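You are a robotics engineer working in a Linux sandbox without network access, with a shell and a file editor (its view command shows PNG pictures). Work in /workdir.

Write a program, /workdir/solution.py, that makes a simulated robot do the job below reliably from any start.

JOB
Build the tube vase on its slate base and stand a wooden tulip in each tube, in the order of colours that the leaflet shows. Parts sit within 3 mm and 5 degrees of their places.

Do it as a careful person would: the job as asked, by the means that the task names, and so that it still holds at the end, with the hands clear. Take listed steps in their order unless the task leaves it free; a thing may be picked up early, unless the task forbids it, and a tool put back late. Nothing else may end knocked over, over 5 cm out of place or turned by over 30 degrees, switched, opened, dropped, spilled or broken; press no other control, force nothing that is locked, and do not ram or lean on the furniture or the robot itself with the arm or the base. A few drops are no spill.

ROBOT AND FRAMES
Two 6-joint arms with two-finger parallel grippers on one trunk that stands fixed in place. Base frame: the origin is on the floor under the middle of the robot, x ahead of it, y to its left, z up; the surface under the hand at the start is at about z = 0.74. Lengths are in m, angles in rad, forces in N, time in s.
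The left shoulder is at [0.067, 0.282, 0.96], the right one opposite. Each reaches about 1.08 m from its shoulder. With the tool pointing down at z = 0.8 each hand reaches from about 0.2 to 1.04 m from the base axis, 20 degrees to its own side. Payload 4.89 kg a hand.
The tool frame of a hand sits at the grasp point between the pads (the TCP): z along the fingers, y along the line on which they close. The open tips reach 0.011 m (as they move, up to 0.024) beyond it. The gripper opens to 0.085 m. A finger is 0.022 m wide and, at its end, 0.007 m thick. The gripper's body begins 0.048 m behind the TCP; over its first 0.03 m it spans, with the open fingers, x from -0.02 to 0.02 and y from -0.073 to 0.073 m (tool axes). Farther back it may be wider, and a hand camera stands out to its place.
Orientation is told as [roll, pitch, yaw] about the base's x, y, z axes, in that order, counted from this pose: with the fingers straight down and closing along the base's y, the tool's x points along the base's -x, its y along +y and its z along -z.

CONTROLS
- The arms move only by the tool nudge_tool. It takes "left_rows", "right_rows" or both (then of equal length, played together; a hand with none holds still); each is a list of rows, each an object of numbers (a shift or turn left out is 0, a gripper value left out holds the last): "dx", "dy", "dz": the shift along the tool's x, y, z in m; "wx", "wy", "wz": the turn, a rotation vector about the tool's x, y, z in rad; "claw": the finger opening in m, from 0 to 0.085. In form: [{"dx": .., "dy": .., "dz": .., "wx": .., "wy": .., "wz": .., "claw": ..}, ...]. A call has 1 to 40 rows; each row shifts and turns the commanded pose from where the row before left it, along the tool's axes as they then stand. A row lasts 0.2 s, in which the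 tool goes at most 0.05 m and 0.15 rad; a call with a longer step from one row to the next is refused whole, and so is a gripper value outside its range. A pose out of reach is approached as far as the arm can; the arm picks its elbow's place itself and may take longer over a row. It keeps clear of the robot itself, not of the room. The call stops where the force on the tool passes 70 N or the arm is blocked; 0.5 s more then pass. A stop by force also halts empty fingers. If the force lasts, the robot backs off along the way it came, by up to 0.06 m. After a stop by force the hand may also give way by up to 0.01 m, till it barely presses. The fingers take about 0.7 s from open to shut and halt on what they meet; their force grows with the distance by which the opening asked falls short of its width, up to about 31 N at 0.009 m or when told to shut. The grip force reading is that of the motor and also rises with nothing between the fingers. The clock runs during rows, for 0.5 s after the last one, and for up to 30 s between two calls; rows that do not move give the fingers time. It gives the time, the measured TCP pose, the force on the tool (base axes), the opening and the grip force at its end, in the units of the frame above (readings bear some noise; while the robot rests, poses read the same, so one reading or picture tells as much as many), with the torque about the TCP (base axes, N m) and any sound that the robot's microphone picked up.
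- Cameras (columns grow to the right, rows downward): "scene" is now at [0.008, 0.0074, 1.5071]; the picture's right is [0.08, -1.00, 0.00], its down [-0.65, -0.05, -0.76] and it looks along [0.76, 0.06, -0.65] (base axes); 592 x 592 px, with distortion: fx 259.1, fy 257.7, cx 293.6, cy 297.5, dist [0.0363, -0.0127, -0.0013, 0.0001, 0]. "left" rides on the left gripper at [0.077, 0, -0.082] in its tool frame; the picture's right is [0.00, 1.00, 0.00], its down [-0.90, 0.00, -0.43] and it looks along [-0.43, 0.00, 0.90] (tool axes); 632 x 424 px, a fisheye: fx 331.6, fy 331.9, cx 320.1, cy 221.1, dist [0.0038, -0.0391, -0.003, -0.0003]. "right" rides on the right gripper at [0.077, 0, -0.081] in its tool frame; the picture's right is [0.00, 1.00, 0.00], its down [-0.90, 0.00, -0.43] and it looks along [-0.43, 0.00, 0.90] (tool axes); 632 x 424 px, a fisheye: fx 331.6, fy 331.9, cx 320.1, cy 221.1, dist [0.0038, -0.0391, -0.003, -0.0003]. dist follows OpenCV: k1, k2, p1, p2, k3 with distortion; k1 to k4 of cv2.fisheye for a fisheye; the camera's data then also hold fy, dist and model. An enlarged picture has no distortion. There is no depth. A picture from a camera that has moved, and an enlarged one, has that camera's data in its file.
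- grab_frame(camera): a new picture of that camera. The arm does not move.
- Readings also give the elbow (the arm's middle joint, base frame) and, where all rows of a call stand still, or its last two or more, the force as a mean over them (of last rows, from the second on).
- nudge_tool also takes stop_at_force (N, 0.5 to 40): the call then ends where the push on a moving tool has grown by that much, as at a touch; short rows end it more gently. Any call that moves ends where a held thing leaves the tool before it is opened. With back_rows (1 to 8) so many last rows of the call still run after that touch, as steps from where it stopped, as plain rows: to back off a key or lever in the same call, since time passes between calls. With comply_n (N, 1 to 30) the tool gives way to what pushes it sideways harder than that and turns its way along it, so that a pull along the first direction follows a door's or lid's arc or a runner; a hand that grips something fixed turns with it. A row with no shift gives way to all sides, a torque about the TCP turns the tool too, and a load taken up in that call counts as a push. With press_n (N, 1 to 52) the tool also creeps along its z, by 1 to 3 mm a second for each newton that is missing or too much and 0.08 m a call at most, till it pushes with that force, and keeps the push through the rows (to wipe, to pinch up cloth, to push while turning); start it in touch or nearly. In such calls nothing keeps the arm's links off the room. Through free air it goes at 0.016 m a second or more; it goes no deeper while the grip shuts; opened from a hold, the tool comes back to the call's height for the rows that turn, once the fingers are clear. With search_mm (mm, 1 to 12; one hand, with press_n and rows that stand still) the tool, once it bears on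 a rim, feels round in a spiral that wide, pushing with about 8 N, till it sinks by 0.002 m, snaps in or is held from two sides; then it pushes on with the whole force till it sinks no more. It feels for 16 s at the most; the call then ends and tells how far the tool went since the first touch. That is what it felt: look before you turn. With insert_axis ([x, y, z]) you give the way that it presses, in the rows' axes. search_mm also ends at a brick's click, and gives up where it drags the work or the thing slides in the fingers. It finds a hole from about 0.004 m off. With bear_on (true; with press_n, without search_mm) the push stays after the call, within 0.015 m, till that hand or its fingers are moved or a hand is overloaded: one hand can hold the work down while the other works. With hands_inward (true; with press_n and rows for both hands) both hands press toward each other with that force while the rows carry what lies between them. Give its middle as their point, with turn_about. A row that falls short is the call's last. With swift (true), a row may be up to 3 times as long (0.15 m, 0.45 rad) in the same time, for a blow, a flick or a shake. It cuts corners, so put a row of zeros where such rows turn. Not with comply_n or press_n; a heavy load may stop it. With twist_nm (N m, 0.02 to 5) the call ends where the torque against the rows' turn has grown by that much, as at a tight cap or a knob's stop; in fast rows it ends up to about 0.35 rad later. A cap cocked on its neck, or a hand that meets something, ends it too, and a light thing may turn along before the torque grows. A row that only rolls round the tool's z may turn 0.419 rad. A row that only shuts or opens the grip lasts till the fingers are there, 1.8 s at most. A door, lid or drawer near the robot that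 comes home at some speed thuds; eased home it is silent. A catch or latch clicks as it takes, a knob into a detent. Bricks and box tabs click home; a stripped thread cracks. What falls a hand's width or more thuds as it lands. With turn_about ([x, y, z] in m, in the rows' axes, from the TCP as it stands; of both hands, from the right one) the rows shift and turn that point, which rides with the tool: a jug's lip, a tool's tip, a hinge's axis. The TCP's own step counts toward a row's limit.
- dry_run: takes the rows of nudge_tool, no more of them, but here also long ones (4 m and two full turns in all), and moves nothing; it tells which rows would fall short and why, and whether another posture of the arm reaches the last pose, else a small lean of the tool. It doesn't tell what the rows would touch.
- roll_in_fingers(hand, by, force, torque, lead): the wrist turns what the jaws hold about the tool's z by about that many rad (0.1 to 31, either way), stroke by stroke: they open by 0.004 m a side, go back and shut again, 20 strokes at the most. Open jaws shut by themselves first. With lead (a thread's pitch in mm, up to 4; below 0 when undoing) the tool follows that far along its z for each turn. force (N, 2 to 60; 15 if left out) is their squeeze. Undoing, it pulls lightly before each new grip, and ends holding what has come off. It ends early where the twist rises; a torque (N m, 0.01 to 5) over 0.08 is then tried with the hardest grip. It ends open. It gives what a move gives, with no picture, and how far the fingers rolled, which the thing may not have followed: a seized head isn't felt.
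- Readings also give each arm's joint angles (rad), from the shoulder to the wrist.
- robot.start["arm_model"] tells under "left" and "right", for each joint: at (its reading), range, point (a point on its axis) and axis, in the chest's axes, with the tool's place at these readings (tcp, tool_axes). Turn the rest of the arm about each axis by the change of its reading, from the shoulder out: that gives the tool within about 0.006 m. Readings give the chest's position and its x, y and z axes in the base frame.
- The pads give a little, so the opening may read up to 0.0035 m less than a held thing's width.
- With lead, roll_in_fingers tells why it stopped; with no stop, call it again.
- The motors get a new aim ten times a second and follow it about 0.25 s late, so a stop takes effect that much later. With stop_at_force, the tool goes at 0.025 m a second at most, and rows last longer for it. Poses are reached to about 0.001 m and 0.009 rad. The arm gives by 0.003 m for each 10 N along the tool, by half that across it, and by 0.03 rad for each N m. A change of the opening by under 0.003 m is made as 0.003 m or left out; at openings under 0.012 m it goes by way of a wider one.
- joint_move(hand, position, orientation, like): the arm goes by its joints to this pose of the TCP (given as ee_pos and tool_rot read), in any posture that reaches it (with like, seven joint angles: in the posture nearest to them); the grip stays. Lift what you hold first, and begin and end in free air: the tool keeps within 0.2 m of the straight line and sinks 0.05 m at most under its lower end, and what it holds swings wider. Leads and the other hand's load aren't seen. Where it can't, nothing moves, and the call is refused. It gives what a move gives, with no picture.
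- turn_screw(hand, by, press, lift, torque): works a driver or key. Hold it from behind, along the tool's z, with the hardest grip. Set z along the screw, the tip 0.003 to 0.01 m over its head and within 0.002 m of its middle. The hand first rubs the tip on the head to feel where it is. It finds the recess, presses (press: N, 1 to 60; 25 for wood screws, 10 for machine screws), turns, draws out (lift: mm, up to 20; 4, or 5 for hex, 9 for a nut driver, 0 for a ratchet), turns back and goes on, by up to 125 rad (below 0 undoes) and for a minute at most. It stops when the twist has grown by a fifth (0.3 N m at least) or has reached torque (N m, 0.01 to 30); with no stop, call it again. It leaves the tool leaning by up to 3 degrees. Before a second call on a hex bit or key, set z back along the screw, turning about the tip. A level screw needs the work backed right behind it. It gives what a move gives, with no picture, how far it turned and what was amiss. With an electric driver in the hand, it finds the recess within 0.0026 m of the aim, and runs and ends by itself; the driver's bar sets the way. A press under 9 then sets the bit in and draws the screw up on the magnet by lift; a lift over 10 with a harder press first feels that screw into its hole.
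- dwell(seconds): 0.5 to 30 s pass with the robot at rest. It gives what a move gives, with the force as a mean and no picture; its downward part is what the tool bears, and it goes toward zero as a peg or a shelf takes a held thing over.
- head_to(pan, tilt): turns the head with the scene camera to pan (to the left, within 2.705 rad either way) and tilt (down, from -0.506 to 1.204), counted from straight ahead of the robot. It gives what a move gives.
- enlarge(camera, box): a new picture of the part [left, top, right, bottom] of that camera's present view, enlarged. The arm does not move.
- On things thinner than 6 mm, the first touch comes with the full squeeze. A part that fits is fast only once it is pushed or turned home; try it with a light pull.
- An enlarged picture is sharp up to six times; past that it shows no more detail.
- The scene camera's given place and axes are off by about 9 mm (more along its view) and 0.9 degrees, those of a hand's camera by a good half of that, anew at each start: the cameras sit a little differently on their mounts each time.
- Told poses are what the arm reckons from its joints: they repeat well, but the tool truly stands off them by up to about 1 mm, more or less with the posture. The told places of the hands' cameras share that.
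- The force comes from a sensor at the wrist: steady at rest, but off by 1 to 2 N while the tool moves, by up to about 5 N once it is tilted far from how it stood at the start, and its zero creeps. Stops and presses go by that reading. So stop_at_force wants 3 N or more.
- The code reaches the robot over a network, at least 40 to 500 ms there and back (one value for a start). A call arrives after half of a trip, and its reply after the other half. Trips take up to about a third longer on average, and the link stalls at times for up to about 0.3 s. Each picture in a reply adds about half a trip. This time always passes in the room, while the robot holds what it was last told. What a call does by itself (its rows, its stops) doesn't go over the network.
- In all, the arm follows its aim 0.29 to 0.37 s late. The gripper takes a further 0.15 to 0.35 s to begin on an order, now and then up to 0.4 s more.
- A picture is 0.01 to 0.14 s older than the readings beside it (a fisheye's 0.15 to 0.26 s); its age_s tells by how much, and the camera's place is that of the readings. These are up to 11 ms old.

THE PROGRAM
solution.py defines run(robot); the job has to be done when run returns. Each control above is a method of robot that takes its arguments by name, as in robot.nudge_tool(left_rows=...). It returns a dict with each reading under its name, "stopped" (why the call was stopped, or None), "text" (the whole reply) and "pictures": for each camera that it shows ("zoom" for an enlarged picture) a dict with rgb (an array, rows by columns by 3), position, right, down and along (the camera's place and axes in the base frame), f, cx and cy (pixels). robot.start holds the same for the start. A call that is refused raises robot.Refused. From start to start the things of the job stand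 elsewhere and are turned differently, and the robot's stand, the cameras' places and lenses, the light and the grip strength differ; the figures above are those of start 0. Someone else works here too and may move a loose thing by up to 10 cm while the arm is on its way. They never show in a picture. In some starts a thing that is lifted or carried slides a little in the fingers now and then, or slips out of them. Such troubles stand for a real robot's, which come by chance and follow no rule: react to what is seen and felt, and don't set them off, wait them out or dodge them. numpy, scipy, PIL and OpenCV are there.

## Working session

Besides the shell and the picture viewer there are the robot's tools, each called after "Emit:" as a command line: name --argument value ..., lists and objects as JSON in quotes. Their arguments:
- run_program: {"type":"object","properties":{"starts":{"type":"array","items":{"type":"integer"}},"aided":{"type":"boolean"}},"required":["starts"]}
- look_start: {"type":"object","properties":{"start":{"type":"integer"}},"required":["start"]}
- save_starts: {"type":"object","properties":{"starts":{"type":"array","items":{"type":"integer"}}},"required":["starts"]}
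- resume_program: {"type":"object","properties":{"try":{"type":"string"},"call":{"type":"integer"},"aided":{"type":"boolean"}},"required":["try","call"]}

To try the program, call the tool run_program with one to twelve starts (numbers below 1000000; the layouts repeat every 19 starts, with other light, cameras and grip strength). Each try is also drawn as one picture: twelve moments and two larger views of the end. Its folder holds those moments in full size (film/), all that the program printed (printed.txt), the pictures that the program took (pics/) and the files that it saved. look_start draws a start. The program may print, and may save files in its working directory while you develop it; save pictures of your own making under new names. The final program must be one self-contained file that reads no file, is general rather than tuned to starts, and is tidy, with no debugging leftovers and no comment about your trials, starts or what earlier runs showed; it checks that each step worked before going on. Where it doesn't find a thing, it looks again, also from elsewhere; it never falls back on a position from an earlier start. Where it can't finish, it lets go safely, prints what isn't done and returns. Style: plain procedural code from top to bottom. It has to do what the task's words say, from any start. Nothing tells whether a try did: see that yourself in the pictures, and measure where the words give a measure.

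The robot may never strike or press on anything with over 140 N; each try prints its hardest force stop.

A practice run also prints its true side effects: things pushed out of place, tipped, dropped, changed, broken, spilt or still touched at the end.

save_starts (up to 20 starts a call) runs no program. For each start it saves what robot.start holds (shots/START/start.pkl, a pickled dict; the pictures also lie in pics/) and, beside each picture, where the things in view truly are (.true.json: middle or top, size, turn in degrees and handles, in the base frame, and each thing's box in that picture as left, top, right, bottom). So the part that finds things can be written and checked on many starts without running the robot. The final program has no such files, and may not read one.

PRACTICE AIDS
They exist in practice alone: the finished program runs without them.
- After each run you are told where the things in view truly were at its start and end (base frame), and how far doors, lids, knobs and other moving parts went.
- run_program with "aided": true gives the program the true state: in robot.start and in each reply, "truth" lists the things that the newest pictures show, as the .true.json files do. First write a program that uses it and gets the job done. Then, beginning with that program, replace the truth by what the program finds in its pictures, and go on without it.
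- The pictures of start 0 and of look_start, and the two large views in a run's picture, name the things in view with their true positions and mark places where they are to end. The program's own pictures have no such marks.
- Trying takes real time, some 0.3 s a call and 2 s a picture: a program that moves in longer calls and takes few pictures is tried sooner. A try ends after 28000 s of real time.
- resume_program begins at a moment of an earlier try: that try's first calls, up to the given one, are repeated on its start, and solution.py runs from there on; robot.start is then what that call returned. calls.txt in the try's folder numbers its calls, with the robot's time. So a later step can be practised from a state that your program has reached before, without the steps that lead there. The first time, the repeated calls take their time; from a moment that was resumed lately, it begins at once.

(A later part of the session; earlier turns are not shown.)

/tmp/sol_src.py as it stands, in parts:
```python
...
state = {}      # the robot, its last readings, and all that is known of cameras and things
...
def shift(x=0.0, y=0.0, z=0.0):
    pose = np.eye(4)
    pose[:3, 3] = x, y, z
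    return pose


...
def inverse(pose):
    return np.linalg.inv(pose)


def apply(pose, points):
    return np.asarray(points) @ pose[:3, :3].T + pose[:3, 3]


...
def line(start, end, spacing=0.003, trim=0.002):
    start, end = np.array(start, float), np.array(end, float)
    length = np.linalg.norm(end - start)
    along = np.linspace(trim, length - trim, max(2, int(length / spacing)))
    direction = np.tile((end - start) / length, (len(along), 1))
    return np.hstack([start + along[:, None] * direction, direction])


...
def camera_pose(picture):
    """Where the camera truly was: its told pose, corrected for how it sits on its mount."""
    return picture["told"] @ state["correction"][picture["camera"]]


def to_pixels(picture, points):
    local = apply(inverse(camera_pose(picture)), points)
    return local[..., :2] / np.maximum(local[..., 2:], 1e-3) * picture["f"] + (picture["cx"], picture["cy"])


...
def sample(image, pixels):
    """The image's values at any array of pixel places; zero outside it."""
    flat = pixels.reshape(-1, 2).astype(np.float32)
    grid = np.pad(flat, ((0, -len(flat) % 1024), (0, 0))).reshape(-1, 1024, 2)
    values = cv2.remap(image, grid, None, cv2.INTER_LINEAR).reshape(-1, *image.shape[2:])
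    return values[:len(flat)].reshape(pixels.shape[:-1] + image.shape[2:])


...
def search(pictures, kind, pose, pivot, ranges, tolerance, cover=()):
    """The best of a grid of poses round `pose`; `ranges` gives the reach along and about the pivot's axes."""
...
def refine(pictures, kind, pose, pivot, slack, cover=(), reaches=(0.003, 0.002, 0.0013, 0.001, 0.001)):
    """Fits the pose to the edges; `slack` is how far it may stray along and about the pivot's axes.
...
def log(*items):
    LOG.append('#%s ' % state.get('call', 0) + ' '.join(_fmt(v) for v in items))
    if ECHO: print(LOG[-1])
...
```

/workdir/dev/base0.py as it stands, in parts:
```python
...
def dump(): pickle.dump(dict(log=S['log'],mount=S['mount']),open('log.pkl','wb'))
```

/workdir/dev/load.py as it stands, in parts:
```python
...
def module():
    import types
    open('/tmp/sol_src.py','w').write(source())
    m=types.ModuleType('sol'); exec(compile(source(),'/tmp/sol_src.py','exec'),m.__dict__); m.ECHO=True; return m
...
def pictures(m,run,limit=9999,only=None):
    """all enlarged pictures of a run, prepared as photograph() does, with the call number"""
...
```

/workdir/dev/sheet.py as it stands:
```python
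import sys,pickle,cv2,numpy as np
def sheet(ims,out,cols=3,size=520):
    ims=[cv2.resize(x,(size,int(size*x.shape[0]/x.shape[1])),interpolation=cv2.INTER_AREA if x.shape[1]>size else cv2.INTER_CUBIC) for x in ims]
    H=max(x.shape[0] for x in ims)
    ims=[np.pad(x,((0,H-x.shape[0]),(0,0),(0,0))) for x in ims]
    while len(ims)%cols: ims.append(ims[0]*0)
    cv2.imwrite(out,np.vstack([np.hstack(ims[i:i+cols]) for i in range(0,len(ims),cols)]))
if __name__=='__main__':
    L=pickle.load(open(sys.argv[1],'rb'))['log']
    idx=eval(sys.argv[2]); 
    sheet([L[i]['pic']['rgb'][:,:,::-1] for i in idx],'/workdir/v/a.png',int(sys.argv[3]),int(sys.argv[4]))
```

Emit:
run_program --starts '[61,62,64,65,67,68,69,70,71,73,74,75]' --aided true

```text
start 61: the program ran to its end; ended at 197 s after 127 calls; force stops 0; side effects: none; picture: runs/017_start61/film.png
truly, at the start (base frame, m): slate base middle [0.78, -0.021, 0.752], turned -87.0 degrees; oak upright middle [0.733, -0.255, 0.822], turned -90.0 degrees; oak upright middle [0.733, -0.335, 0.822], turned -90.0 degrees; wide rail middle [0.591, -0.052, 0.746], turned -93.0 degrees; narrow rail middle [0.674, -0.01, 0.746], turned -93.0 degrees; glass tube middle [0.916, -0.39, 0.809], turned 63.0 degrees; wooden tulip middle [0.733, 0.298, 0.77], turned -92.0 degrees; glass tube middle [0.944, -0.28, 0.809], turned -22.0 degrees; wooden tulip middle [0.729, 0.198, 0.77], turned -92.0 degrees; glass tube middle [0.958, -0.074, 0.809], turned 165.0 degrees; wooden tulip middle [0.737, 0.398, 0.77], turned -92.0 degrees; glass tube middle [0.658, -0.352, 0.809], turned -38.0 degrees; wooden tulip middle [0.731, 0.248, 0.77], turned -92.0 degrees; glass tube middle [0.648, -0.276, 0.809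], turned -6.0 degrees; wooden tulip middle [0.735, 0.348, 0.77], turned -92.0 degrees; tube block middle [0.765, -0.315, 0.756], turned -90.0 degrees
truly, at the end (base frame, m): slate base middle [0.78, -0.021, 0.752], turned -87.0 degrees; oak upright middle [0.733, -0.255, 0.822], turned -90.0 degrees; oak upright middle [0.672, -0.333, 0.786], turned -95.0 degrees; wide rail middle [0.591, -0.052, 0.746], turned -93.0 degrees; narrow rail middle [0.674, -0.01, 0.746], turned -93.0 degrees; glass tube middle [1.019, -0.382, 0.752], turned 155.0 degrees; wooden tulip middle [0.733, 0.298, 0.77], turned -92.0 degrees; glass tube middle [0.949, -0.196, 0.752], turned -3.0 degrees; wooden tulip middle [0.729, 0.198, 0.77], turned -92.0 degrees; glass tube middle [0.958, -0.074, 0.809], turned 165.0 degrees; wooden tulip middle [0.72, 0.404, 0.774], turned -83.0 degrees; glass tube middle [0.658, -0.352, 0.809], turned -38.0 degrees; wooden tulip middle [0.731, 0.248, 0.77], turned -92.0 degrees; glass tube middle [0.648, -0.276, 0.809], turned -6.0 degrees; wooden tulip middle [0.735, 0.348, 0.77], turned -92.0 degrees; dipping dish middle [0.676, -0.516, 0.756], turned 180.0 degrees

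start 62: the program ran to its end; ended at 228 s after 127 calls; force stops 0; side effects: none; picture: runs/017_start62/film.png
truly, at the start (base frame, m): slate base middle [0.793, -0.002, 0.752], turned -80.0 degrees; oak upright middle [0.733, -0.255, 0.822], turned -90.0 degrees; oak upright middle [0.733, -0.335, 0.822], turned -90.0 degrees; wide rail middle [0.594, -0.252, 0.746], turned 94.0 degrees; narrow rail middle [0.68, -0.01, 0.746], turned -91.0 degrees; glass tube middle [0.788, -0.456, 0.809], turned 48.0 degrees; wooden tulip middle [0.732, 0.308, 0.77], turned -91.0 degrees; glass tube middle [0.664, -0.407, 0.809], turned -105.0 degrees; wooden tulip middle [0.73, 0.208, 0.77], turned -91.0 degrees; glass tube middle [0.677, -0.303, 0.809], turned -87.0 degrees; wooden tulip middle [0.734, 0.408, 0.77], turned -91.0 degrees; glass tube middle [0.937, -0.354, 0.809], turned 26.0 degrees; wooden tulip middle [0.731, 0.258, 0.77], turned -91.0 degrees; glass tube middle [0.964, -0.294, 0.809], turned 97.0 degrees; wooden tulip middle [0.733, 0.358, 0.77], turned -91.0 degrees; tube block middle [0.765, -0.315, 0.756], turned -90.0 degrees
truly, at the end (base frame, m): slate base middle [0.793, -0.002, 0.752], turned -80.0 degrees; oak upright middle [0.733, -0.255, 0.822], turned -90.0 degrees; oak upright middle [0.719, -0.329, 0.778], turned -5.0 degrees; wide rail middle [0.594, -0.252, 0.746], turned 94.0 degrees; narrow rail middle [0.68, -0.01, 0.746], turned -91.0 degrees; glass tube middle [0.788, -0.456, 0.809], turned 48.0 degrees; wooden tulip middle [0.732, 0.308, 0.77], turned -91.0 degrees; glass tube middle [0.664, -0.407, 0.809], turned -105.0 degrees; wooden tulip middle [0.73, 0.208, 0.77], turned -91.0 degrees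; glass tube middle [0.635, -0.256, 0.752], turned 4.0 degrees; wooden tulip middle [0.713, 0.419, 0.773], turned 90.0 degrees; glass tube middle [0.937, -0.354, 0.809], turned 26.0 degrees; wooden tulip middle [0.731, 0.258, 0.77], turned -91.0 degrees; glass tube middle [0.964, -0.294, 0.809], turned 97.0 degrees; wooden tulip middle [0.733, 0.358, 0.77], turned -91.0 degrees; dipping dish middle [0.676, -0.516, 0.756], turned 180.0 degrees

start 64: the program ran to its end; ended at 203 s after 127 calls; force stops 0; side effects: none; picture: runs/017_start64/film.png
truly, at the start (base frame, m): slate base middle [0.897, 0.041, 0.752], turned -86.0 degrees; oak upright middle [0.833, -0.205, 0.822], turned -90.0 degrees; oak upright middle [0.833, -0.285, 0.822], turned -90.0 degrees; wide rail middle [0.7, 0.045, 0.746], turned -91.0 degrees; narrow rail middle [0.788, 0.028, 0.746], turned -89.0 degrees; glass tube middle [0.636, -0.02, 0.809], turned -14.0 degrees; wooden tulip middle [0.786, 0.363, 0.77], turned -85.0 degrees; glass tube middle [1.031, -0.204, 0.809], turned -76.0 degrees; wooden tulip middle [0.795, 0.264, 0.77], turned -85.0 degrees; glass tube middle [0.966, -0.402, 0.809], turned 22.0 degrees; wooden tulip middle [0.777, 0.463, 0.77], turned -85.0 degrees; glass tube middle [0.708, -0.212, 0.809], turned 12.0 degrees; wooden tulip middle [0.791, 0.313, 0.77], turned -85.0 degrees; glass tube middle [0.684, -0.155, 0.809], turned -82.0 degrees; wooden tulip middle [0.782, 0.413, 0.77], turned -85.0 degrees; tulip rest middle [0.784, 0.364, 0.756], turned -85.0 degrees
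truly, at the end (base frame, m): slate base middle [0.897, 0.041, 0.752], turned -86.0 degrees; oak upright middle [0.833, -0.205, 0.822], turned -90.0 degrees; oak upright middle [0.828, -0.276, 0.778], turned 16.0 degrees; wide rail middle [0.7, 0.045, 0.746], turned -91.0 degrees; narrow rail middle [0.788, 0.028, 0.746], turned -89.0 degrees; glass tube middle [0.696, 0.06, 0.764], turned -15.0 degrees; wooden tulip middle [0.786, 0.363, 0.77], turned -85.0 degrees; glass tube middle [1.031, -0.204, 0.809], turned -76.0 degrees; wooden tulip middle [0.795, 0.264, 0.77], turned -85.0 degrees; glass tube middle [0.966, -0.402, 0.809], turned 22.0 degrees; wooden tulip middle [0.791, 0.472, 0.772], turned -101.0 degrees; glass tube middle [0.708, -0.212, 0.809], turned 12.0 degrees; wooden tulip middle [0.791, 0.313, 0.77], turned -85.0 degrees; glass tube middle [0.684, -0.155, 0.809], turned -82.0 degrees; wooden tulip middle [0.782, 0.413, 0.77], turned -85.0 degrees

start 65: the program ran to its end; ended at 227 s after 125 calls; force stops 0; side effects: none; picture: runs/017_start65/film.png
truly, at the start (base frame, m): slate base middle [0.786, -0.012, 0.752], turned -91.0 degrees; oak upright middle [0.713, -0.249, 0.822], turned -88.0 degrees; oak upright middle [0.716, -0.329, 0.822], turned -88.0 degrees; wide rail middle [0.58, -0.015, 0.746], turned -98.0 degrees; narrow rail middle [0.688, -0.014, 0.746], turned -93.0 degrees; glass tube middle [0.889, -0.168, 0.809], turned 35.0 degrees; wooden tulip middle [0.732, 0.303, 0.77], turned -100.0 degrees; glass tube middle [0.994, -0.324, 0.809], turned 122.0 degrees; wooden tulip middle [0.716, 0.205, 0.77], turned -100.0 degrees; glass tube middle [0.595, -0.234, 0.809], turned 59.0 degrees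; wooden tulip middle [0.749, 0.402, 0.77], turned -100.0 degrees; glass tube middle [1.015, -0.214, 0.809], turned -84.0 degrees; wooden tulip middle [0.724, 0.254, 0.77], turned -100.0 degrees; glass tube middle [0.6, -0.372, 0.809], turned -121.0 degrees; wooden tulip middle [0.741, 0.353, 0.77], turned -100.0 degrees; tube block middle [0.747, -0.307, 0.756], turned -88.0 degrees
truly, at the end (base frame, m): slate base middle [0.786, -0.012, 0.752], turned -91.0 degrees; oak upright middle [0.713, -0.249, 0.822], turned -88.0 degrees; oak upright middle [0.646, -0.375, 0.746], turned -92.0 degrees; wide rail middle [0.58, -0.015, 0.746], turned -98.0 degrees; narrow rail middle [0.688, -0.014, 0.746], turned -93.0 degrees; glass tube middle [0.889, -0.168, 0.809], turned 35.0 degrees; wooden tulip middle [0.732, 0.303, 0.77], turned -100.0 degrees; glass tube middle [0.994, -0.324, 0.809], turned 122.0 degrees; wooden tulip middle [0.716, 0.205, 0.77], turned -100.0 degrees; glass tube middle [0.595, -0.234, 0.809], turned 59.0 degrees; wooden tulip middle [0.721, 0.457, 0.753], turned 96.0 degrees; glass tube middle [1.044, -0.171, 0.754], turned -39.0 degrees; wooden tulip middle [0.724, 0.254, 0.77], turned -100.0 degrees; glass tube middle [0.6, -0.372, 0.809], turned -121.0 degrees; wooden tulip middle [0.741, 0.353, 0.77], turned -100.0 degrees; dipping dish middle [0.676, -0.516, 0.756], turned 180.0 degrees

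start 67: the program ran to its end; ended at 208 s after 124 calls; force stops 0; side effects: none; picture: runs/017_start67/film.png
truly, at the start (base frame, m): slate base middle [0.793, 0.011, 0.752], turned -96.0 degrees; oak upright middle [0.733, -0.255, 0.822], turned -90.0 degrees; oak upright middle [0.733, -0.335, 0.822], turned -90.0 degrees; wide rail middle [0.601, -0.044, 0.746], turned -86.0 degrees; narrow rail middle [0.692, 0.007, 0.746], turned -91.0 degrees; glass tube middle [0.908, -0.362, 0.809], turned 52.0 degrees; wooden tulip middle [0.747, 0.322, 0.77], turned -88.0 degrees; glass tube middle [0.892, -0.064, 0.809], turned 2.0 degrees; wooden tulip middle [0.75, 0.222, 0.77], turned -88.0 degrees; glass tube middle [0.885, -0.277, 0.809], turned -21.0 degrees; wooden tulip middle [0.743, 0.422, 0.77], turned -88.0 degrees; glass tube middle [0.922, -0.153, 0.809], turned 84.0 degrees; wooden tulip middle [0.749, 0.272, 0.77], turned -88.0 degrees; glass tube middle [0.561, -0.258, 0.809], turned -95.0 degrees; wooden tulip middle [0.745, 0.372, 0.77], turned -88.0 degrees; tube block middle [0.765, -0.315, 0.756], turned -90.0 degrees
truly, at the end (base frame, m): slate base middle [0.793, 0.011, 0.752], turned -96.0 degrees; oak upright middle [0.733, -0.255, 0.822], turned -90.0 degrees; oak upright middle [0.824, -0.256, 0.778], turned -69.0 degrees; wide rail middle [0.601, -0.044, 0.746], turned -86.0 degrees; narrow rail middle [0.692, 0.007, 0.746], turned -91.0 degrees; glass tube middle [0.908, -0.362, 0.809], turned 52.0 degrees; wooden tulip middle [0.747, 0.322, 0.77], turned -88.0 degrees; glass tube middle [0.949, -0.061, 0.752], turned -85.0 degrees; wooden tulip middle [0.75, 0.222, 0.77], turned -88.0 degrees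; glass tube middle [0.885, -0.277, 0.809], turned -21.0 degrees; wooden tulip middle [0.726, 0.431, 0.774], turned -88.0 degrees; glass tube middle [0.922, -0.153, 0.809], turned 84.0 degrees; wooden tulip middle [0.749, 0.272, 0.77], turned -88.0 degrees; glass tube middle [0.561, -0.258, 0.809], turned -95.0 degrees; wooden tulip middle [0.745, 0.372, 0.77], turned -88.0 degrees; dipping dish middle [0.676, -0.516, 0.756], turned 180.0 degrees

start 68: the program ran to its end; ended at 197 s after 126 calls; force stops 0; side effects: none; picture: runs/017_start68/film.png
truly, at the start (base frame, m): slate base middle [0.819, 0.003, 0.752], turned 88.0 degrees; oak upright middle [0.733, -0.255, 0.822], turned -90.0 degrees; oak upright middle [0.733, -0.335, 0.822], turned -90.0 degrees; wide rail middle [0.61, -0.053, 0.746], turned 89.0 degrees; narrow rail middle [0.69, 0.016, 0.746], turned -91.0 degrees; glass tube middle [0.63, -0.33, 0.809], turned 70.0 degrees; wooden tulip middle [0.745, 0.32, 0.77], turned -87.0 degrees; glass tube middle [0.969, -0.173, 0.809], turned 55.0 degrees; wooden tulip middle [0.749, 0.22, 0.77], turned -87.0 degrees; glass tube middle [0.809, -0.181, 0.809], turned -118.0 degrees; wooden tulip middle [0.74, 0.42, 0.77], turned -87.0 degrees; glass tube middle [0.619, -0.271, 0.809], turned -85.0 degrees; wooden tulip middle [0.747, 0.27, 0.77], turned -87.0 degrees; glass tube middle [0.901, -0.152, 0.809], turned 65.0 degrees; wooden tulip middle [0.742, 0.37, 0.77], turned -87.0 degrees; tube block middle [0.765, -0.315, 0.756], turned -90.0 degrees
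truly, at the end (base frame, m): slate base middle [0.819, 0.003, 0.752], turned 88.0 degrees; oak upright middle [0.733, -0.255, 0.822], turned -90.0 degrees; oak upright middle [0.634, -0.306, 0.768], turned -16.0 degrees; wide rail middle [0.61, -0.053, 0.746], turned 89.0 degrees; narrow rail middle [0.69, 0.016, 0.746], turned -91.0 degrees; glass tube middle [0.635, -0.272, 0.752], turned -16.0 degrees; wooden tulip middle [0.745, 0.32, 0.77], turned -87.0 degrees; glass tube middle [0.969, -0.173, 0.809], turned 55.0 degrees; wooden tulip middle [0.749, 0.22, 0.77], turned -87.0 degrees; glass tube middle [0.809, -0.181, 0.809], turned -118.0 degrees; wooden tulip middle [0.72, 0.413, 0.774], turned 82.0 degrees; glass tube middle [0.602, -0.194, 0.764], turned 8.0 degrees; wooden tulip middle [0.747, 0.27, 0.77], turned -87.0 degrees; glass tube middle [0.901, -0.152, 0.809], turned 65.0 degrees; wooden tulip middle [0.742, 0.37, 0.77], turned -87.0 degrees; dipping dish middle [0.676, -0.516, 0.756], turned 180.0 degrees

start 69: the program ran to its end; ended at 208 s after 128 calls; force stops 0; side effects: vase tulip purple on the floor; picture: runs/017_start69/film.png
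truly, at the start (base frame, m): slate base middle [0.805, 0.008, 0.752], turned -93.0 degrees; oak upright middle [0.733, -0.255, 0.822], turned -90.0 degrees; oak upright middle [0.733, -0.335, 0.822], turned -90.0 degrees; wide rail middle [0.577, -0.002, 0.746], turned -95.0 degrees; narrow rail middle [0.684, -0.012, 0.746], turned -78.0 degrees; glass tube middle [0.622, -0.236, 0.809], turned 9.0 degrees; wooden tulip middle [0.75, 0.314, 0.77], turned -90.0 degrees; glass tube middle [0.923, -0.242, 0.809], turned 168.0 degrees; wooden tulip middle [0.75, 0.214, 0.77], turned -90.0 degrees; glass tube middle [0.586, -0.338, 0.809], turned 139.0 degrees; wooden tulip middle [0.751, 0.414, 0.77], turned -90.0 degrees; glass tube middle [0.568, -0.206, 0.809], turned 137.0 degrees; wooden tulip middle [0.75, 0.264, 0.77], turned -90.0 degrees; glass tube middle [0.897, -0.389, 0.809], turned 103.0 degrees; wooden tulip middle [0.75, 0.364, 0.77], turned -90.0 degrees; tulip rest middle [0.748, 0.314, 0.756], turned -90.0 degrees
truly, at the end (base frame, m): slate base middle [0.805, 0.008, 0.752], turned -93.0 degrees; oak upright middle [0.752, -0.196, 0.778], turned 135.0 degrees; oak upright middle [0.733, -0.335, 0.822], turned -89.0 degrees; wide rail middle [0.577, -0.002, 0.746], turned -95.0 degrees; narrow rail middle [0.684, -0.012, 0.746], turned -78.0 degrees; glass tube middle [0.623, -0.333, 0.752], turned 59.0 degrees; wooden tulip middle [0.75, 0.314, 0.77], turned -90.0 degrees; glass tube middle [0.923, -0.242, 0.809], turned 168.0 degrees; wooden tulip middle [0.75, 0.214, 0.77], turned -90.0 degrees; glass tube middle [0.585, -0.339, 0.809], turned 139.0 degrees; wooden tulip middle [1.039, 0.185, 0.01], turned -139.0 degrees; glass tube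 middle [0.568, -0.206, 0.809], turned 137.0 degrees; wooden tulip middle [0.75, 0.264, 0.77], turned -90.0 degrees; glass tube middle [0.897, -0.389, 0.809], turned 103.0 degrees; wooden tulip middle [0.75, 0.364, 0.77], turned -90.0 degrees; dipping dish middle [0.676, -0.516, 0.756], turned 180.0 degrees

start 70: the program ran to its end; ended at 185 s after 102 calls; force stops 0; side effects: none; picture: runs/017_start70/film.png
truly, at the start (base frame, m): slate base middle [0.853, 0.097, 0.752], turned -89.0 degrees; oak upright middle [0.777, -0.163, 0.822], turned -90.0 degrees; oak upright middle [0.777, -0.243, 0.822], turned -90.0 degrees; wide rail middle [0.63, 0.1, 0.746], turned -85.0 degrees; narrow rail middle [0.736, 0.088, 0.746], turned -83.0 degrees; glass tube middle [0.693, -0.17, 0.809], turned 49.0 degrees; wooden tulip middle [0.781, 0.409, 0.77], turned -90.0 degrees; glass tube middle [0.613, -0.175, 0.809], turned -158.0 degrees; wooden tulip middle [0.781, 0.309, 0.77], turned -90.0 degrees; glass tube middle [0.703, -0.286, 0.809], turned -176.0 degrees; wooden tulip middle [0.782, 0.509, 0.77], turned -90.0 degrees; glass tube middle [0.986, -0.028, 0.809], turned 171.0 degrees; wooden tulip middle [0.781, 0.359, 0.77], turned -90.0 degrees; glass tube middle [0.916, -0.232, 0.809], turned -156.0 degrees; wooden tulip middle [0.782, 0.459, 0.77], turned -90.0 degrees; tulip rest middle [0.779, 0.41, 0.756], turned -90.0 degrees
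truly, at the end (base frame, m): slate base middle [0.853, 0.097, 0.752], turned -89.0 degrees; oak upright middle [0.777, -0.163, 0.822], turned -90.0 degrees; oak upright middle [0.62, -0.245, 0.764], turned 40.0 degrees; wide rail middle [0.63, 0.1, 0.746], turned -85.0 degrees; narrow rail middle [0.736, 0.088, 0.746], turned -83.0 degrees; glass tube middle [0.693, -0.17, 0.809], turned 49.0 degrees; wooden tulip middle [0.781, 0.409, 0.77], turned -90.0 degrees; glass tube middle [0.613, -0.175, 0.809], turned -158.0 degrees; wooden tulip middle [0.781, 0.309, 0.77], turned -90.0 degrees; glass tube middle [0.622, -0.276, 0.752], turned -141.0 degrees; wooden tulip middle [0.782, 0.509, 0.77], turned -90.0 degrees; glass tube middle [0.986, -0.028, 0.809], turned 171.0 degrees; wooden tulip middle [0.781, 0.359, 0.77], turned -90.0 degrees; glass tube middle [0.916, -0.232, 0.809], turned -156.0 degrees; wooden tulip middle [0.782, 0.459, 0.77], turned -90.0 degrees; tube block middle [0.809, -0.224, 0.756], turned -90.0 degrees
CRASH <run_path>.Trouble: the left hand fell short of where it was sent

start 71: the program ran to its end; ended at 201 s after 125 calls; force stops 0; side effects: none; picture: runs/017_start71/film.png
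truly, at the start (base frame, m): slate base middle [0.777, -0.003, 0.752], turned -93.0 degrees; oak upright middle [0.733, -0.255, 0.822], turned -90.0 degrees; oak upright middle [0.733, -0.335, 0.822], turned -90.0 degrees; wide rail middle [0.574, 0.0, 0.746], turned -82.0 degrees; narrow rail middle [0.668, -0.001, 0.746], turned -92.0 degrees; glass tube middle [0.875, -0.133, 0.809], turned 28.0 degrees; wooden tulip middle [0.7, 0.308, 0.77], turned -85.0 degrees; glass tube middle [0.895, -0.218, 0.809], turned -37.0 degrees; wooden tulip middle [0.709, 0.208, 0.77], turned -85.0 degrees; glass tube middle [0.632, -0.344, 0.809], turned -3.0 degrees; wooden tulip middle [0.69, 0.407, 0.77], turned -85.0 degrees; glass tube middle [0.914, -0.03, 0.809], turned 61.0 degrees; wooden tulip middle [0.704, 0.258, 0.77], turned -85.0 degrees; glass tube middle [0.948, -0.309, 0.809], turned 97.0 degrees; wooden tulip middle [0.695, 0.358, 0.77], turned -85.0 degrees; tube block middle [0.765, -0.315, 0.756], turned -90.0 degrees
truly, at the end (base frame, m): slate base middle [0.777, -0.003, 0.752], turned -93.0 degrees; oak upright middle [0.756, -0.211, 0.778], turned 105.0 degrees; oak upright middle [0.733, -0.335, 0.822], turned -90.0 degrees; wide rail middle [0.574, 0.0, 0.746], turned -82.0 degrees; narrow rail middle [0.668, -0.001, 0.746], turned -92.0 degrees; glass tube middle [0.875, -0.133, 0.809], turned 28.0 degrees; wooden tulip middle [0.7, 0.308, 0.77], turned -85.0 degrees; glass tube middle [0.895, -0.218, 0.809], turned -37.0 degrees; wooden tulip middle [0.709, 0.208, 0.77], turned -85.0 degrees; glass tube middle [0.632, -0.344, 0.809], turned -3.0 degrees; wooden tulip middle [0.684, 0.419, 0.774], turned 79.0 degrees; glass tube middle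 [1.004, -0.05, 0.752], turned -54.0 degrees; wooden tulip middle [0.704, 0.258, 0.77], turned -85.0 degrees; glass tube middle [0.948, -0.309, 0.809], turned 97.0 degrees; wooden tulip middle [0.695, 0.358, 0.77], turned -85.0 degrees; dipping dish middle [0.676, -0.516, 0.756], turned 180.0 degrees

start 73: the program ran to its end; ended at 232 s after 124 calls; force stops 0; side effects: vase tulip purple on the floor; picture: runs/017_start73/film.png
truly, at the start (base frame, m): slate base middle [0.792, 0.005, 0.752], turned -91.0 degrees; oak upright middle [0.733, -0.255, 0.822], turned -90.0 degrees; oak upright middle [0.733, -0.335, 0.822], turned -90.0 degrees; wide rail middle [0.576, -0.001, 0.746], turned -76.0 degrees; narrow rail middle [0.68, -0.022, 0.746], turned -90.0 degrees; glass tube middle [0.899, -0.402, 0.809], turned -46.0 degrees; wooden tulip middle [0.706, 0.312, 0.77], turned -89.0 degrees; glass tube middle [0.976, -0.16, 0.809], turned -11.0 degrees; wooden tulip middle [0.708, 0.212, 0.77], turned -89.0 degrees; glass tube middle [0.901, -0.13, 0.809], turned -79.0 degrees; wooden tulip middle [0.705, 0.412, 0.77], turned -89.0 degrees; glass tube middle [0.657, -0.336, 0.809], turned -128.0 degrees; wooden tulip middle [0.707, 0.262, 0.77], turned -89.0 degrees; glass tube middle [0.639, -0.211, 0.809], turned 116.0 degrees; wooden tulip middle [0.706, 0.362, 0.77], turned -89.0 degrees; tulip rest middle [0.704, 0.313, 0.756], turned -89.0 degrees
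truly, at the end (base frame, m): slate base middle [0.792, 0.005, 0.752], turned -91.0 degrees; oak upright middle [0.727, -0.203, 0.778], turned 52.0 degrees; oak upright middle [0.733, -0.335, 0.822], turned -90.0 degrees; wide rail middle [0.576, -0.001, 0.746], turned -76.0 degrees; narrow rail middle [0.68, -0.022, 0.746], turned -90.0 degrees; glass tube middle [0.85, -0.441, 0.752], turned -58.0 degrees; wooden tulip middle [0.707, 0.313, 0.77], turned -89.0 degrees; glass tube middle [0.976, -0.16, 0.809], turned -11.0 degrees; wooden tulip middle [0.708, 0.213, 0.77], turned -89.0 degrees; glass tube middle [0.901, -0.13, 0.809], turned -79.0 degrees; wooden tulip middle [0.935, 0.158, 0.01], turned -174.0 degrees; glass tube middle [0.657, -0.336, 0.809], turned -128.0 degrees; wooden tulip middle [0.708, 0.263, 0.77], turned -89.0 degrees; glass tube middle [0.639, -0.211, 0.809], turned 116.0 degrees; wooden tulip middle [0.706, 0.363, 0.77], turned -89.0 degrees; tulip rest middle [0.704, 0.314, 0.756], turned -89.0 degrees
CRASH <run_path>.Trouble: the left hand has no free way to [0.44 0.29 1.24]

start 74: the program ran to its end; ended at 138 s after 82 calls; force stops 0; side effects: none; picture: runs/017_start74/film.png
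truly, at the start (base frame, m): slate base middle [0.774, 0.098, 0.752], turned -92.0 degrees; oak upright middle [0.733, -0.155, 0.822], turned -90.0 degrees; oak upright middle [0.733, -0.235, 0.822], turned -90.0 degrees; wide rail middle [0.56, 0.07, 0.746], turned -88.0 degrees; narrow rail middle [0.656, 0.097, 0.746], turned -91.0 degrees; glass tube middle [0.645, -0.163, 0.809], turned 159.0 degrees; wooden tulip middle [0.689, 0.419, 0.77], turned -87.0 degrees; glass tube middle [0.918, -0.272, 0.809], turned 4.0 degrees; wooden tulip middle [0.695, 0.32, 0.77], turned -87.0 degrees; glass tube middle [1.005, -0.08, 0.809], turned 133.0 degrees; wooden tulip middle [0.684, 0.519, 0.77], turned -87.0 degrees; glass tube middle [0.656, -0.113, 0.809], turned -57.0 degrees; wooden tulip middle [0.692, 0.369, 0.77], turned -87.0 degrees; glass tube middle [0.627, -0.226, 0.809], turned -151.0 degrees; wooden tulip middle [0.687, 0.469, 0.77], turned -87.0 degrees; tube block middle [0.765, -0.215, 0.756], turned -90.0 degrees
truly, at the end (base frame, m): slate base middle [0.774, 0.098, 0.752], turned -92.0 degrees; oak upright middle [0.733, -0.155, 0.822], turned -90.0 degrees; oak upright middle [0.733, -0.235, 0.822], turned -90.0 degrees; wide rail middle [0.56, 0.07, 0.746], turned -88.0 degrees; narrow rail middle [0.656, 0.097, 0.746], turned -91.0 degrees; glass tube middle [0.645, -0.163, 0.809], turned 159.0 degrees; wooden tulip middle [0.689, 0.419, 0.77], turned -87.0 degrees; glass tube middle [0.918, -0.272, 0.809], turned 4.0 degrees; wooden tulip middle [0.695, 0.32, 0.77], turned -87.0 degrees; glass tube middle [1.019, -0.025, 0.754], turned 169.0 degrees; wooden tulip middle [0.684, 0.519, 0.77], turned -87.0 degrees; glass tube middle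 [0.656, -0.113, 0.809], turned -57.0 degrees; wooden tulip middle [0.692, 0.369, 0.77], turned -87.0 degrees; glass tube middle [0.627, -0.226, 0.809], turned -151.0 degrees; wooden tulip middle [0.687, 0.469, 0.77], turned -87.0 degrees; leaflet middle [1.161, -0.125, 0.873], turned 90.0 degrees
CRASH <run_path>.Trouble: the right hand has no free way to [ 0.42  -0.5    1.099]

start 75: the program ran to its end; ended at 208 s after 127 calls; force stops 0; side effects: none; picture: runs/017_start75/film.png
truly, at the start (base frame, m): slate base middle [0.784, 0.016, 0.752], turned -89.0 degrees; oak upright middle [0.733, -0.255, 0.822], turned -90.0 degrees; oak upright middle [0.733, -0.335, 0.822], turned -90.0 degrees; wide rail middle [0.568, -0.074, 0.746], turned -85.0 degrees; narrow rail middle [0.668, -0.02, 0.746], turned -95.0 degrees; glass tube middle [0.936, -0.12, 0.809], turned -147.0 degrees; wooden tulip middle [0.718, 0.323, 0.77], turned -91.0 degrees; glass tube middle [0.739, -0.464, 0.809], turned 4.0 degrees; wooden tulip middle [0.716, 0.223, 0.77], turned -91.0 degrees; glass tube middle [0.934, -0.295, 0.809], turned -109.0 degrees; wooden tulip middle [0.721, 0.423, 0.77], turned -91.0 degrees; glass tube middle [0.882, -0.114, 0.809], turned -136.0 degrees; wooden tulip middle [0.717, 0.273, 0.77], turned -91.0 degrees; glass tube middle [0.858, -0.217, 0.809], turned 84.0 degrees; wooden tulip middle [0.72, 0.373, 0.77], turned -91.0 degrees; tulip rest middle [0.716, 0.324, 0.756], turned -91.0 degrees
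truly, at the end (base frame, m): slate base middle [0.784, 0.016, 0.752], turned -89.0 degrees; oak upright middle [0.733, -0.255, 0.822], turned -90.0 degrees; oak upright middle [0.662, -0.331, 0.783], turned -97.0 degrees; wide rail middle [0.568, -0.074, 0.746], turned -85.0 degrees; narrow rail middle [0.668, -0.02, 0.746], turned -95.0 degrees; glass tube middle [0.936, -0.12, 0.809], turned -147.0 degrees; wooden tulip middle [0.718, 0.323, 0.77], turned -91.0 degrees; glass tube middle [0.71, -0.546, 0.771], turned -45.0 degrees; wooden tulip middle [0.716, 0.223, 0.77], turned -91.0 degrees; glass tube middle [0.934, -0.295, 0.809], turned -109.0 degrees; wooden tulip middle [0.697, 0.424, 0.769], turned -92.0 degrees; glass tube middle [0.882, -0.114, 0.809], turned -136.0 degrees; wooden tulip middle [0.717, 0.273, 0.77], turned -91.0 degrees; glass tube middle [0.858, -0.217, 0.809], turned 84.0 degrees; wooden tulip middle [0.72, 0.373, 0.77], turned -91.0 degrees; dipping dish middle [0.676, -0.516, 0.756], turned 180.0 degrees
```

```bash
cd /workdir; for r in runs/017_*; do echo "$r $(grep -E "calibration|^#[0-9]+ (upright|leaflet|strip)" $r/log.txt | awk '{ if ($2=="calibration") printf "cal %s/%s ",$4,$3; else if ($2=="strip") printf "strip %s ",$3; else printf "%s %s ",substr($2,1,2),$NF}') tubes: $(grep -E "^#[0-9]+ tube" $r/log.txt | awk '{printf "%.2f/%.2f ",$(NF-1),$NF}') tulips $(grep -cE "^#[0-9]+ tulip" $r/log.txt)"; done; grep -h " T (" runs/017_*/log.txt | python -c "
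import sys,re
for l in sys.stdin:
    print([x for x in re.findall(r'\(\[([^\]]*)\] (\S+) (\d+)\)',l) if x[2]!='0' and not (x[0].endswith('0.77') and x[2]=='90')], end=' ')
"; tail -12 runs/017_start70/log.txt | cut -c1-200 | grep -v "^    "
```

```text
runs/017_start61 cal 51/51 up 0.8988 up 0.8972 le 0.4614 strip 0.9994  tubes: 0.72/0.68 0.55/0.64 0.54/0.76 0.61/0.69 0.50/0.63  tulips 5
runs/017_start62 cal 32/32 up 0.9144 up 0.8608 le 0.6348 strip 0.9995  tubes: 0.88/0.70 0.71/0.66 0.70/0.72 0.59/0.63 0.54/0.68  tulips 5
runs/017_start64 cal 48/48 up 0.9086 up 0.8949 le 0.5783 strip 0.9994  tubes: 0.87/0.61 0.70/0.72 0.66/0.65 0.65/0.65 0.63/0.64  tulips 5
runs/017_start65 cal 53/53 up 0.9062 up 0.9023 le 0.5684 strip 0.9934  tubes: 0.76/0.63 0.63/0.65 0.61/0.69 0.53/0.66 0.50/0.65  tulips 5
runs/017_start67 cal 48/48 up 0.9484 up 0.8684 le 0.5028 strip 0.9976  tubes: 0.88/0.67 0.85/0.64 0.84/0.69 0.70/0.67 0.68/0.67  tulips 5
runs/017_start68 cal 50/50 up 0.9108 up 0.8889 le 0.5541 strip 0.9994  tubes: 0.84/0.71 0.75/0.67 0.74/0.68 0.61/0.69 0.54/0.74  tulips 5
runs/017_start69 cal 54/54 up 0.9317 up 0.9158 le 0.463 strip 0.9993  tubes: 0.61/0.71 0.53/0.72 0.47/0.74 0.47/0.70 0.44/0.72  tulips 5
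runs/017_start70 cal 52/52 up 0.9003 up 0.8735 le 0.6136 strip 0.9994  tubes: 0.90/0.64 0.84/0.66 0.82/0.64 0.60/0.65 0.49/0.63  tulips 5
runs/017_start71 cal 47/47 up 0.9429 up 0.9305 le 0.6054 strip 0.9994  tubes: 0.84/0.68 0.84/0.72 0.74/0.66 0.59/0.71 0.57/0.65  tulips 5
runs/017_start73 cal 50/50 up 0.8979 up 0.8588 le 0.4995 strip 0.9993  tubes: 0.83/0.65 0.82/0.68 0.76/0.70 0.70/0.66 0.42/0.69  tulips 5
runs/017_start74 cal 50/50 up 0.8854 up 0.9263 le 0.5016 strip 0.9995  tubes: 0.91/0.66 0.84/0.67 0.75/0.66 0.79/0.72 0.61/0.62  tulips 5
runs/017_start75 cal 50/50 up 0.9162 up 0.9133 le 0.4795 strip 0.9993  tubes: 0.79/0.70 0.70/0.64 0.62/0.72 0.58/0.63 0.53/0.68  tulips 5
[('1.019 -0.382 0.752', '155', '90'), ('0.949 -0.196 0.752', '-3', '90')] [('0.672 -0.333 0.786', '-95', '128')] [('0.72 0.404 0.774', '-83', '93')] [('0.635 -0.256 0.752', '4', '90')] [('0.719 -0.329 0.778', '-5', '90')] [('0.713 0.419 0.773', '90', '93')] [('0.696 0.06 0.764', '-15', '90')] [('0.828 -0.276 0.778', '16', '90')] [('0.791 0.472 0.772', '-101', '92')] [('1.044 -0.171 0.754', '-39', '89')] [('0.646 -0.375 0.746', '-92', '90')] [('0.721 0.457 0.753', '96', '89')] [('0.949 -0.061 0.752', '-85', '90')] [('0.824 -0.256 0.778', '-69', '90')] [('0.726 0.431 0.774', '-88', '93')] [('0.646 -0.275 0.752', '167', '90'), ('0.605 -0.194 0.764', '13', '90')] [('0.634 -0.306 0.768', '-16', '71')] [('0.72 0.413 0.774', '82', '93')] [('0.623 -0.333 0.752', '59', '90')] [('0.752 -0.196 0.778', '135', '90')] [('1.039 0.185 0.01', '-139', '87')] [('0.665 -0.241 0.752', '-140', '90')] [('1.004 -0.05 0.752', '-54', '90')] [('0.756 -0.211 0.778', '105', '90')] [('0.684 0.419 0.774', '79', '92')] [('0.85 -0.441 0.752', '-58', '90')] [('0.727 -0.203 0.778', '52', '90')] [('0.71 -0.546 0.771', '-45', '73')]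 [('0.662 -0.331 0.783', '-97', '124')] [('0.697 0.424 0.769', '-92', '91')] #102 astray 0.02639 0.004684
Traceback (most recent call last):
  File "solution.py", line 1591, in run
  File "solution.py", line 1632, in _inner_run
  File "solution.py", line 630, in move
<run_path>.Trouble: the left hand fell short of where it was sent
```

```bash
cd /workdir/dev; cat > mk1.py <<'E'
from load import *
import re
for run in sorted(os.path.basename(r) for r in glob.glob('/workdir/runs/017_*')):
    L=open(f'/workdir/runs/{run}/log.txt').read().split('\n')
    marks=[(int(l.split()[0][1:]),l.split(None,2)[2]) for l in L if ' MARK ' in l]
    want=set()
    for c,t in marks: want|={c+1,c+2,c+3} if t=='tubes' else {c,c-1,c-2}
    m=module(); P={p['call']:p for p in pictures(m,run,only=want)}
    for p in P.values(): del p['image']
    snap=pickle.load(open(glob.glob(f'/workdir/runs/{run}/snap_*.pkl')[0],'rb'))
    D={'snap':snap,'cases':[]}
    for c,t in marks:
        if t=='before': D['before']=[P[c-2],P[c-1],P[c]]
        elif t=='tubes': D['tubes']=[P[c+1],P[c+2],P[c+3]]
        else: D['cases'].append((t[7:t.index(' [')],[P[c-2],P[c-1],P[c]]))
    pickle.dump(D,open(f'/tmp/fall_{run[9:]}.pkl','wb'))
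E
python mk1.py; cat > v1.py <<'E'
from load import *
from sheet import sheet
m=module(); ims=[]
for s in (61,62,64,65,67,69):
    D=pickle.load(open(f'/tmp/fall_{s}.pkl','rb')); m.state.update(D['snap'])
    name,P=D['cases'][0]
    t=[t for t in P[2]['truth']+P[0]['truth'] if t['name']=='glass tube' and t['tilt']>30][0]
    for p in P:
        c=m.to_pixels(p,np.array(t['centre'])); r=0.1*p['f']/np.linalg.norm(m.camera_pose(p)[:3,3]-t['centre'])
        M=np.array([[150/r,0,150-c[0]*150/r],[0,150/r,150-c[1]*150/r]]); ims.append(cv2.warpAffine(p['rgb'][:,:,::-1],M,(300,300),flags=cv2.INTER_CUBIC))
sheet(ims,'../v/a.png',6,300)
E
python v1.py
```

```text
(no output)
```

View /workdir/v/a.png

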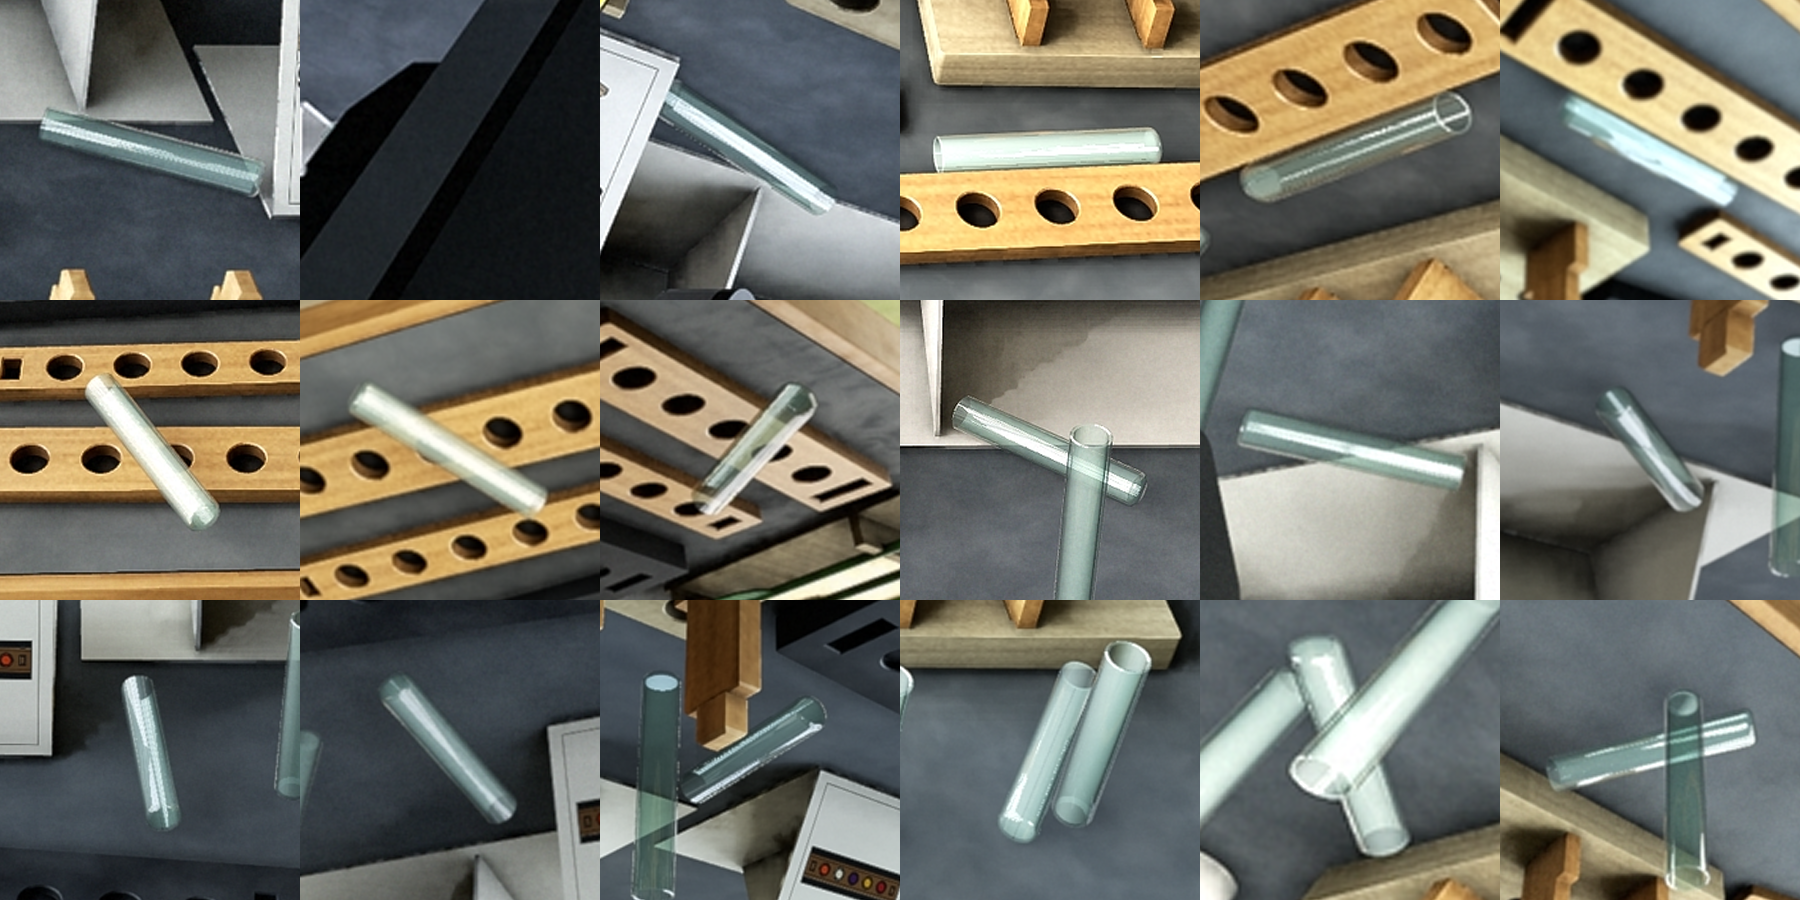

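```bash
cd /workdir/dev; grep -n "hold tube" ../runs/012_start40/log.txt | cut -c1-40 | tr '\n' ' '; cat > h2.py <<'E'
from load import *
m=module(); ims=[]
for run,calls in (('012_start40',(219,220,224,225,254,255,289,290)),):
    P=pictures(m,run,only=calls)
    st=pickle.load(open(f'/workdir/runs/{run}/state.pkl','rb')); m.state['correction']=st['correction']
    for p in P:
        t=max([t for t in p['truth'] if t['name']=='glass tube'],key=lambda t:t['centre'][2])
        g=m.shift(*t['centre'])@m.shift(z=-0.069); piv=g@m.shift(z=0.069)
        g=m.search([p],'tube',g,piv,(0.003,0.003,0,0.03,0.03,0),0.001)
        g,sh,_=m.refine([p],'tube',g,piv,np.array([.002,.002,.0005,.02,.02,0]))
        eye=m.apply(m.inverse(g),m.camera_pose(p)[:3,3]); b=np.arctan2(eye[1],eye[0])
        u,z=np.meshgrid(np.arange(-0.016,0.016,0.00015),np.r_[np.arange(0.15,0.11,-0.00015),np.arange(0.03,-0.015,-0.00015)])
        pts=np.dstack([-u*np.sin(b),u*np.cos(b),z])
        im=m.sample(p['rgb'],m.to_pixels(p,m.apply(g,pts)))[:,:,::-1].copy()
        for zz in (0,0.005,0.01,0.138):
            r=np.abs(z[:,0]-zz).argmin(); cv2.line(im,(0,r),(15,r),(0,255,255))
        for uu in (-0.012,0.012): c=np.abs(u[0]-uu).argmin(); cv2.line(im,(c,255),(c,275),(0,255,255))
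        print(p['call'],p['camera'],round(sh,2),round(np.degrees(np.arctan2(eye[2],np.hypot(*eye[:2])))),end='; ')
        ims.append(im)
cv2.imwrite('../v/a.png',np.hstack(ims))
E
python h2.py
```

```text
101:#218 hold tube 4 [-0.5416 -0.5704 0. 104:#223 hold tube 4 [0.3438 -0.0244 0.1 107:#231 hold tube 4 [-0.0365 -0.0058 0. 118:#253 hold tube 5 [-0.1194 -0.216 0.9 121:#258 hold tube 5 [-0.1292 -0.0651 -0 125:#266 hold tube 5 [-0.1906 -0.2857 0. 136:#288 hold tube 2 [-1.102 -0.7619 0.5 139:#293 hold tube 2 [0.2174 0.2914 0.13 143:#301 hold tube 2 [-0.2895 -0.0521 -0 155:#323 hold tube 3 [0.6452 -0.082 0.38 158:#328 hold tube 3 [-0.1401 -0.0228 -0 162:#336 hold tube 3 [-0.2187 -0.014 0.2 173:#358 hold tube 1 [0.5969 0.2767 0.45 176:#363 hold tube 1 [-0.1378 -0.2439 0. 180:#371 hold tube 1 [0.333 0.2126 0.507 220 right 0.76 51; 255 right 0.75 52; 290 right 0.82 54; 
```

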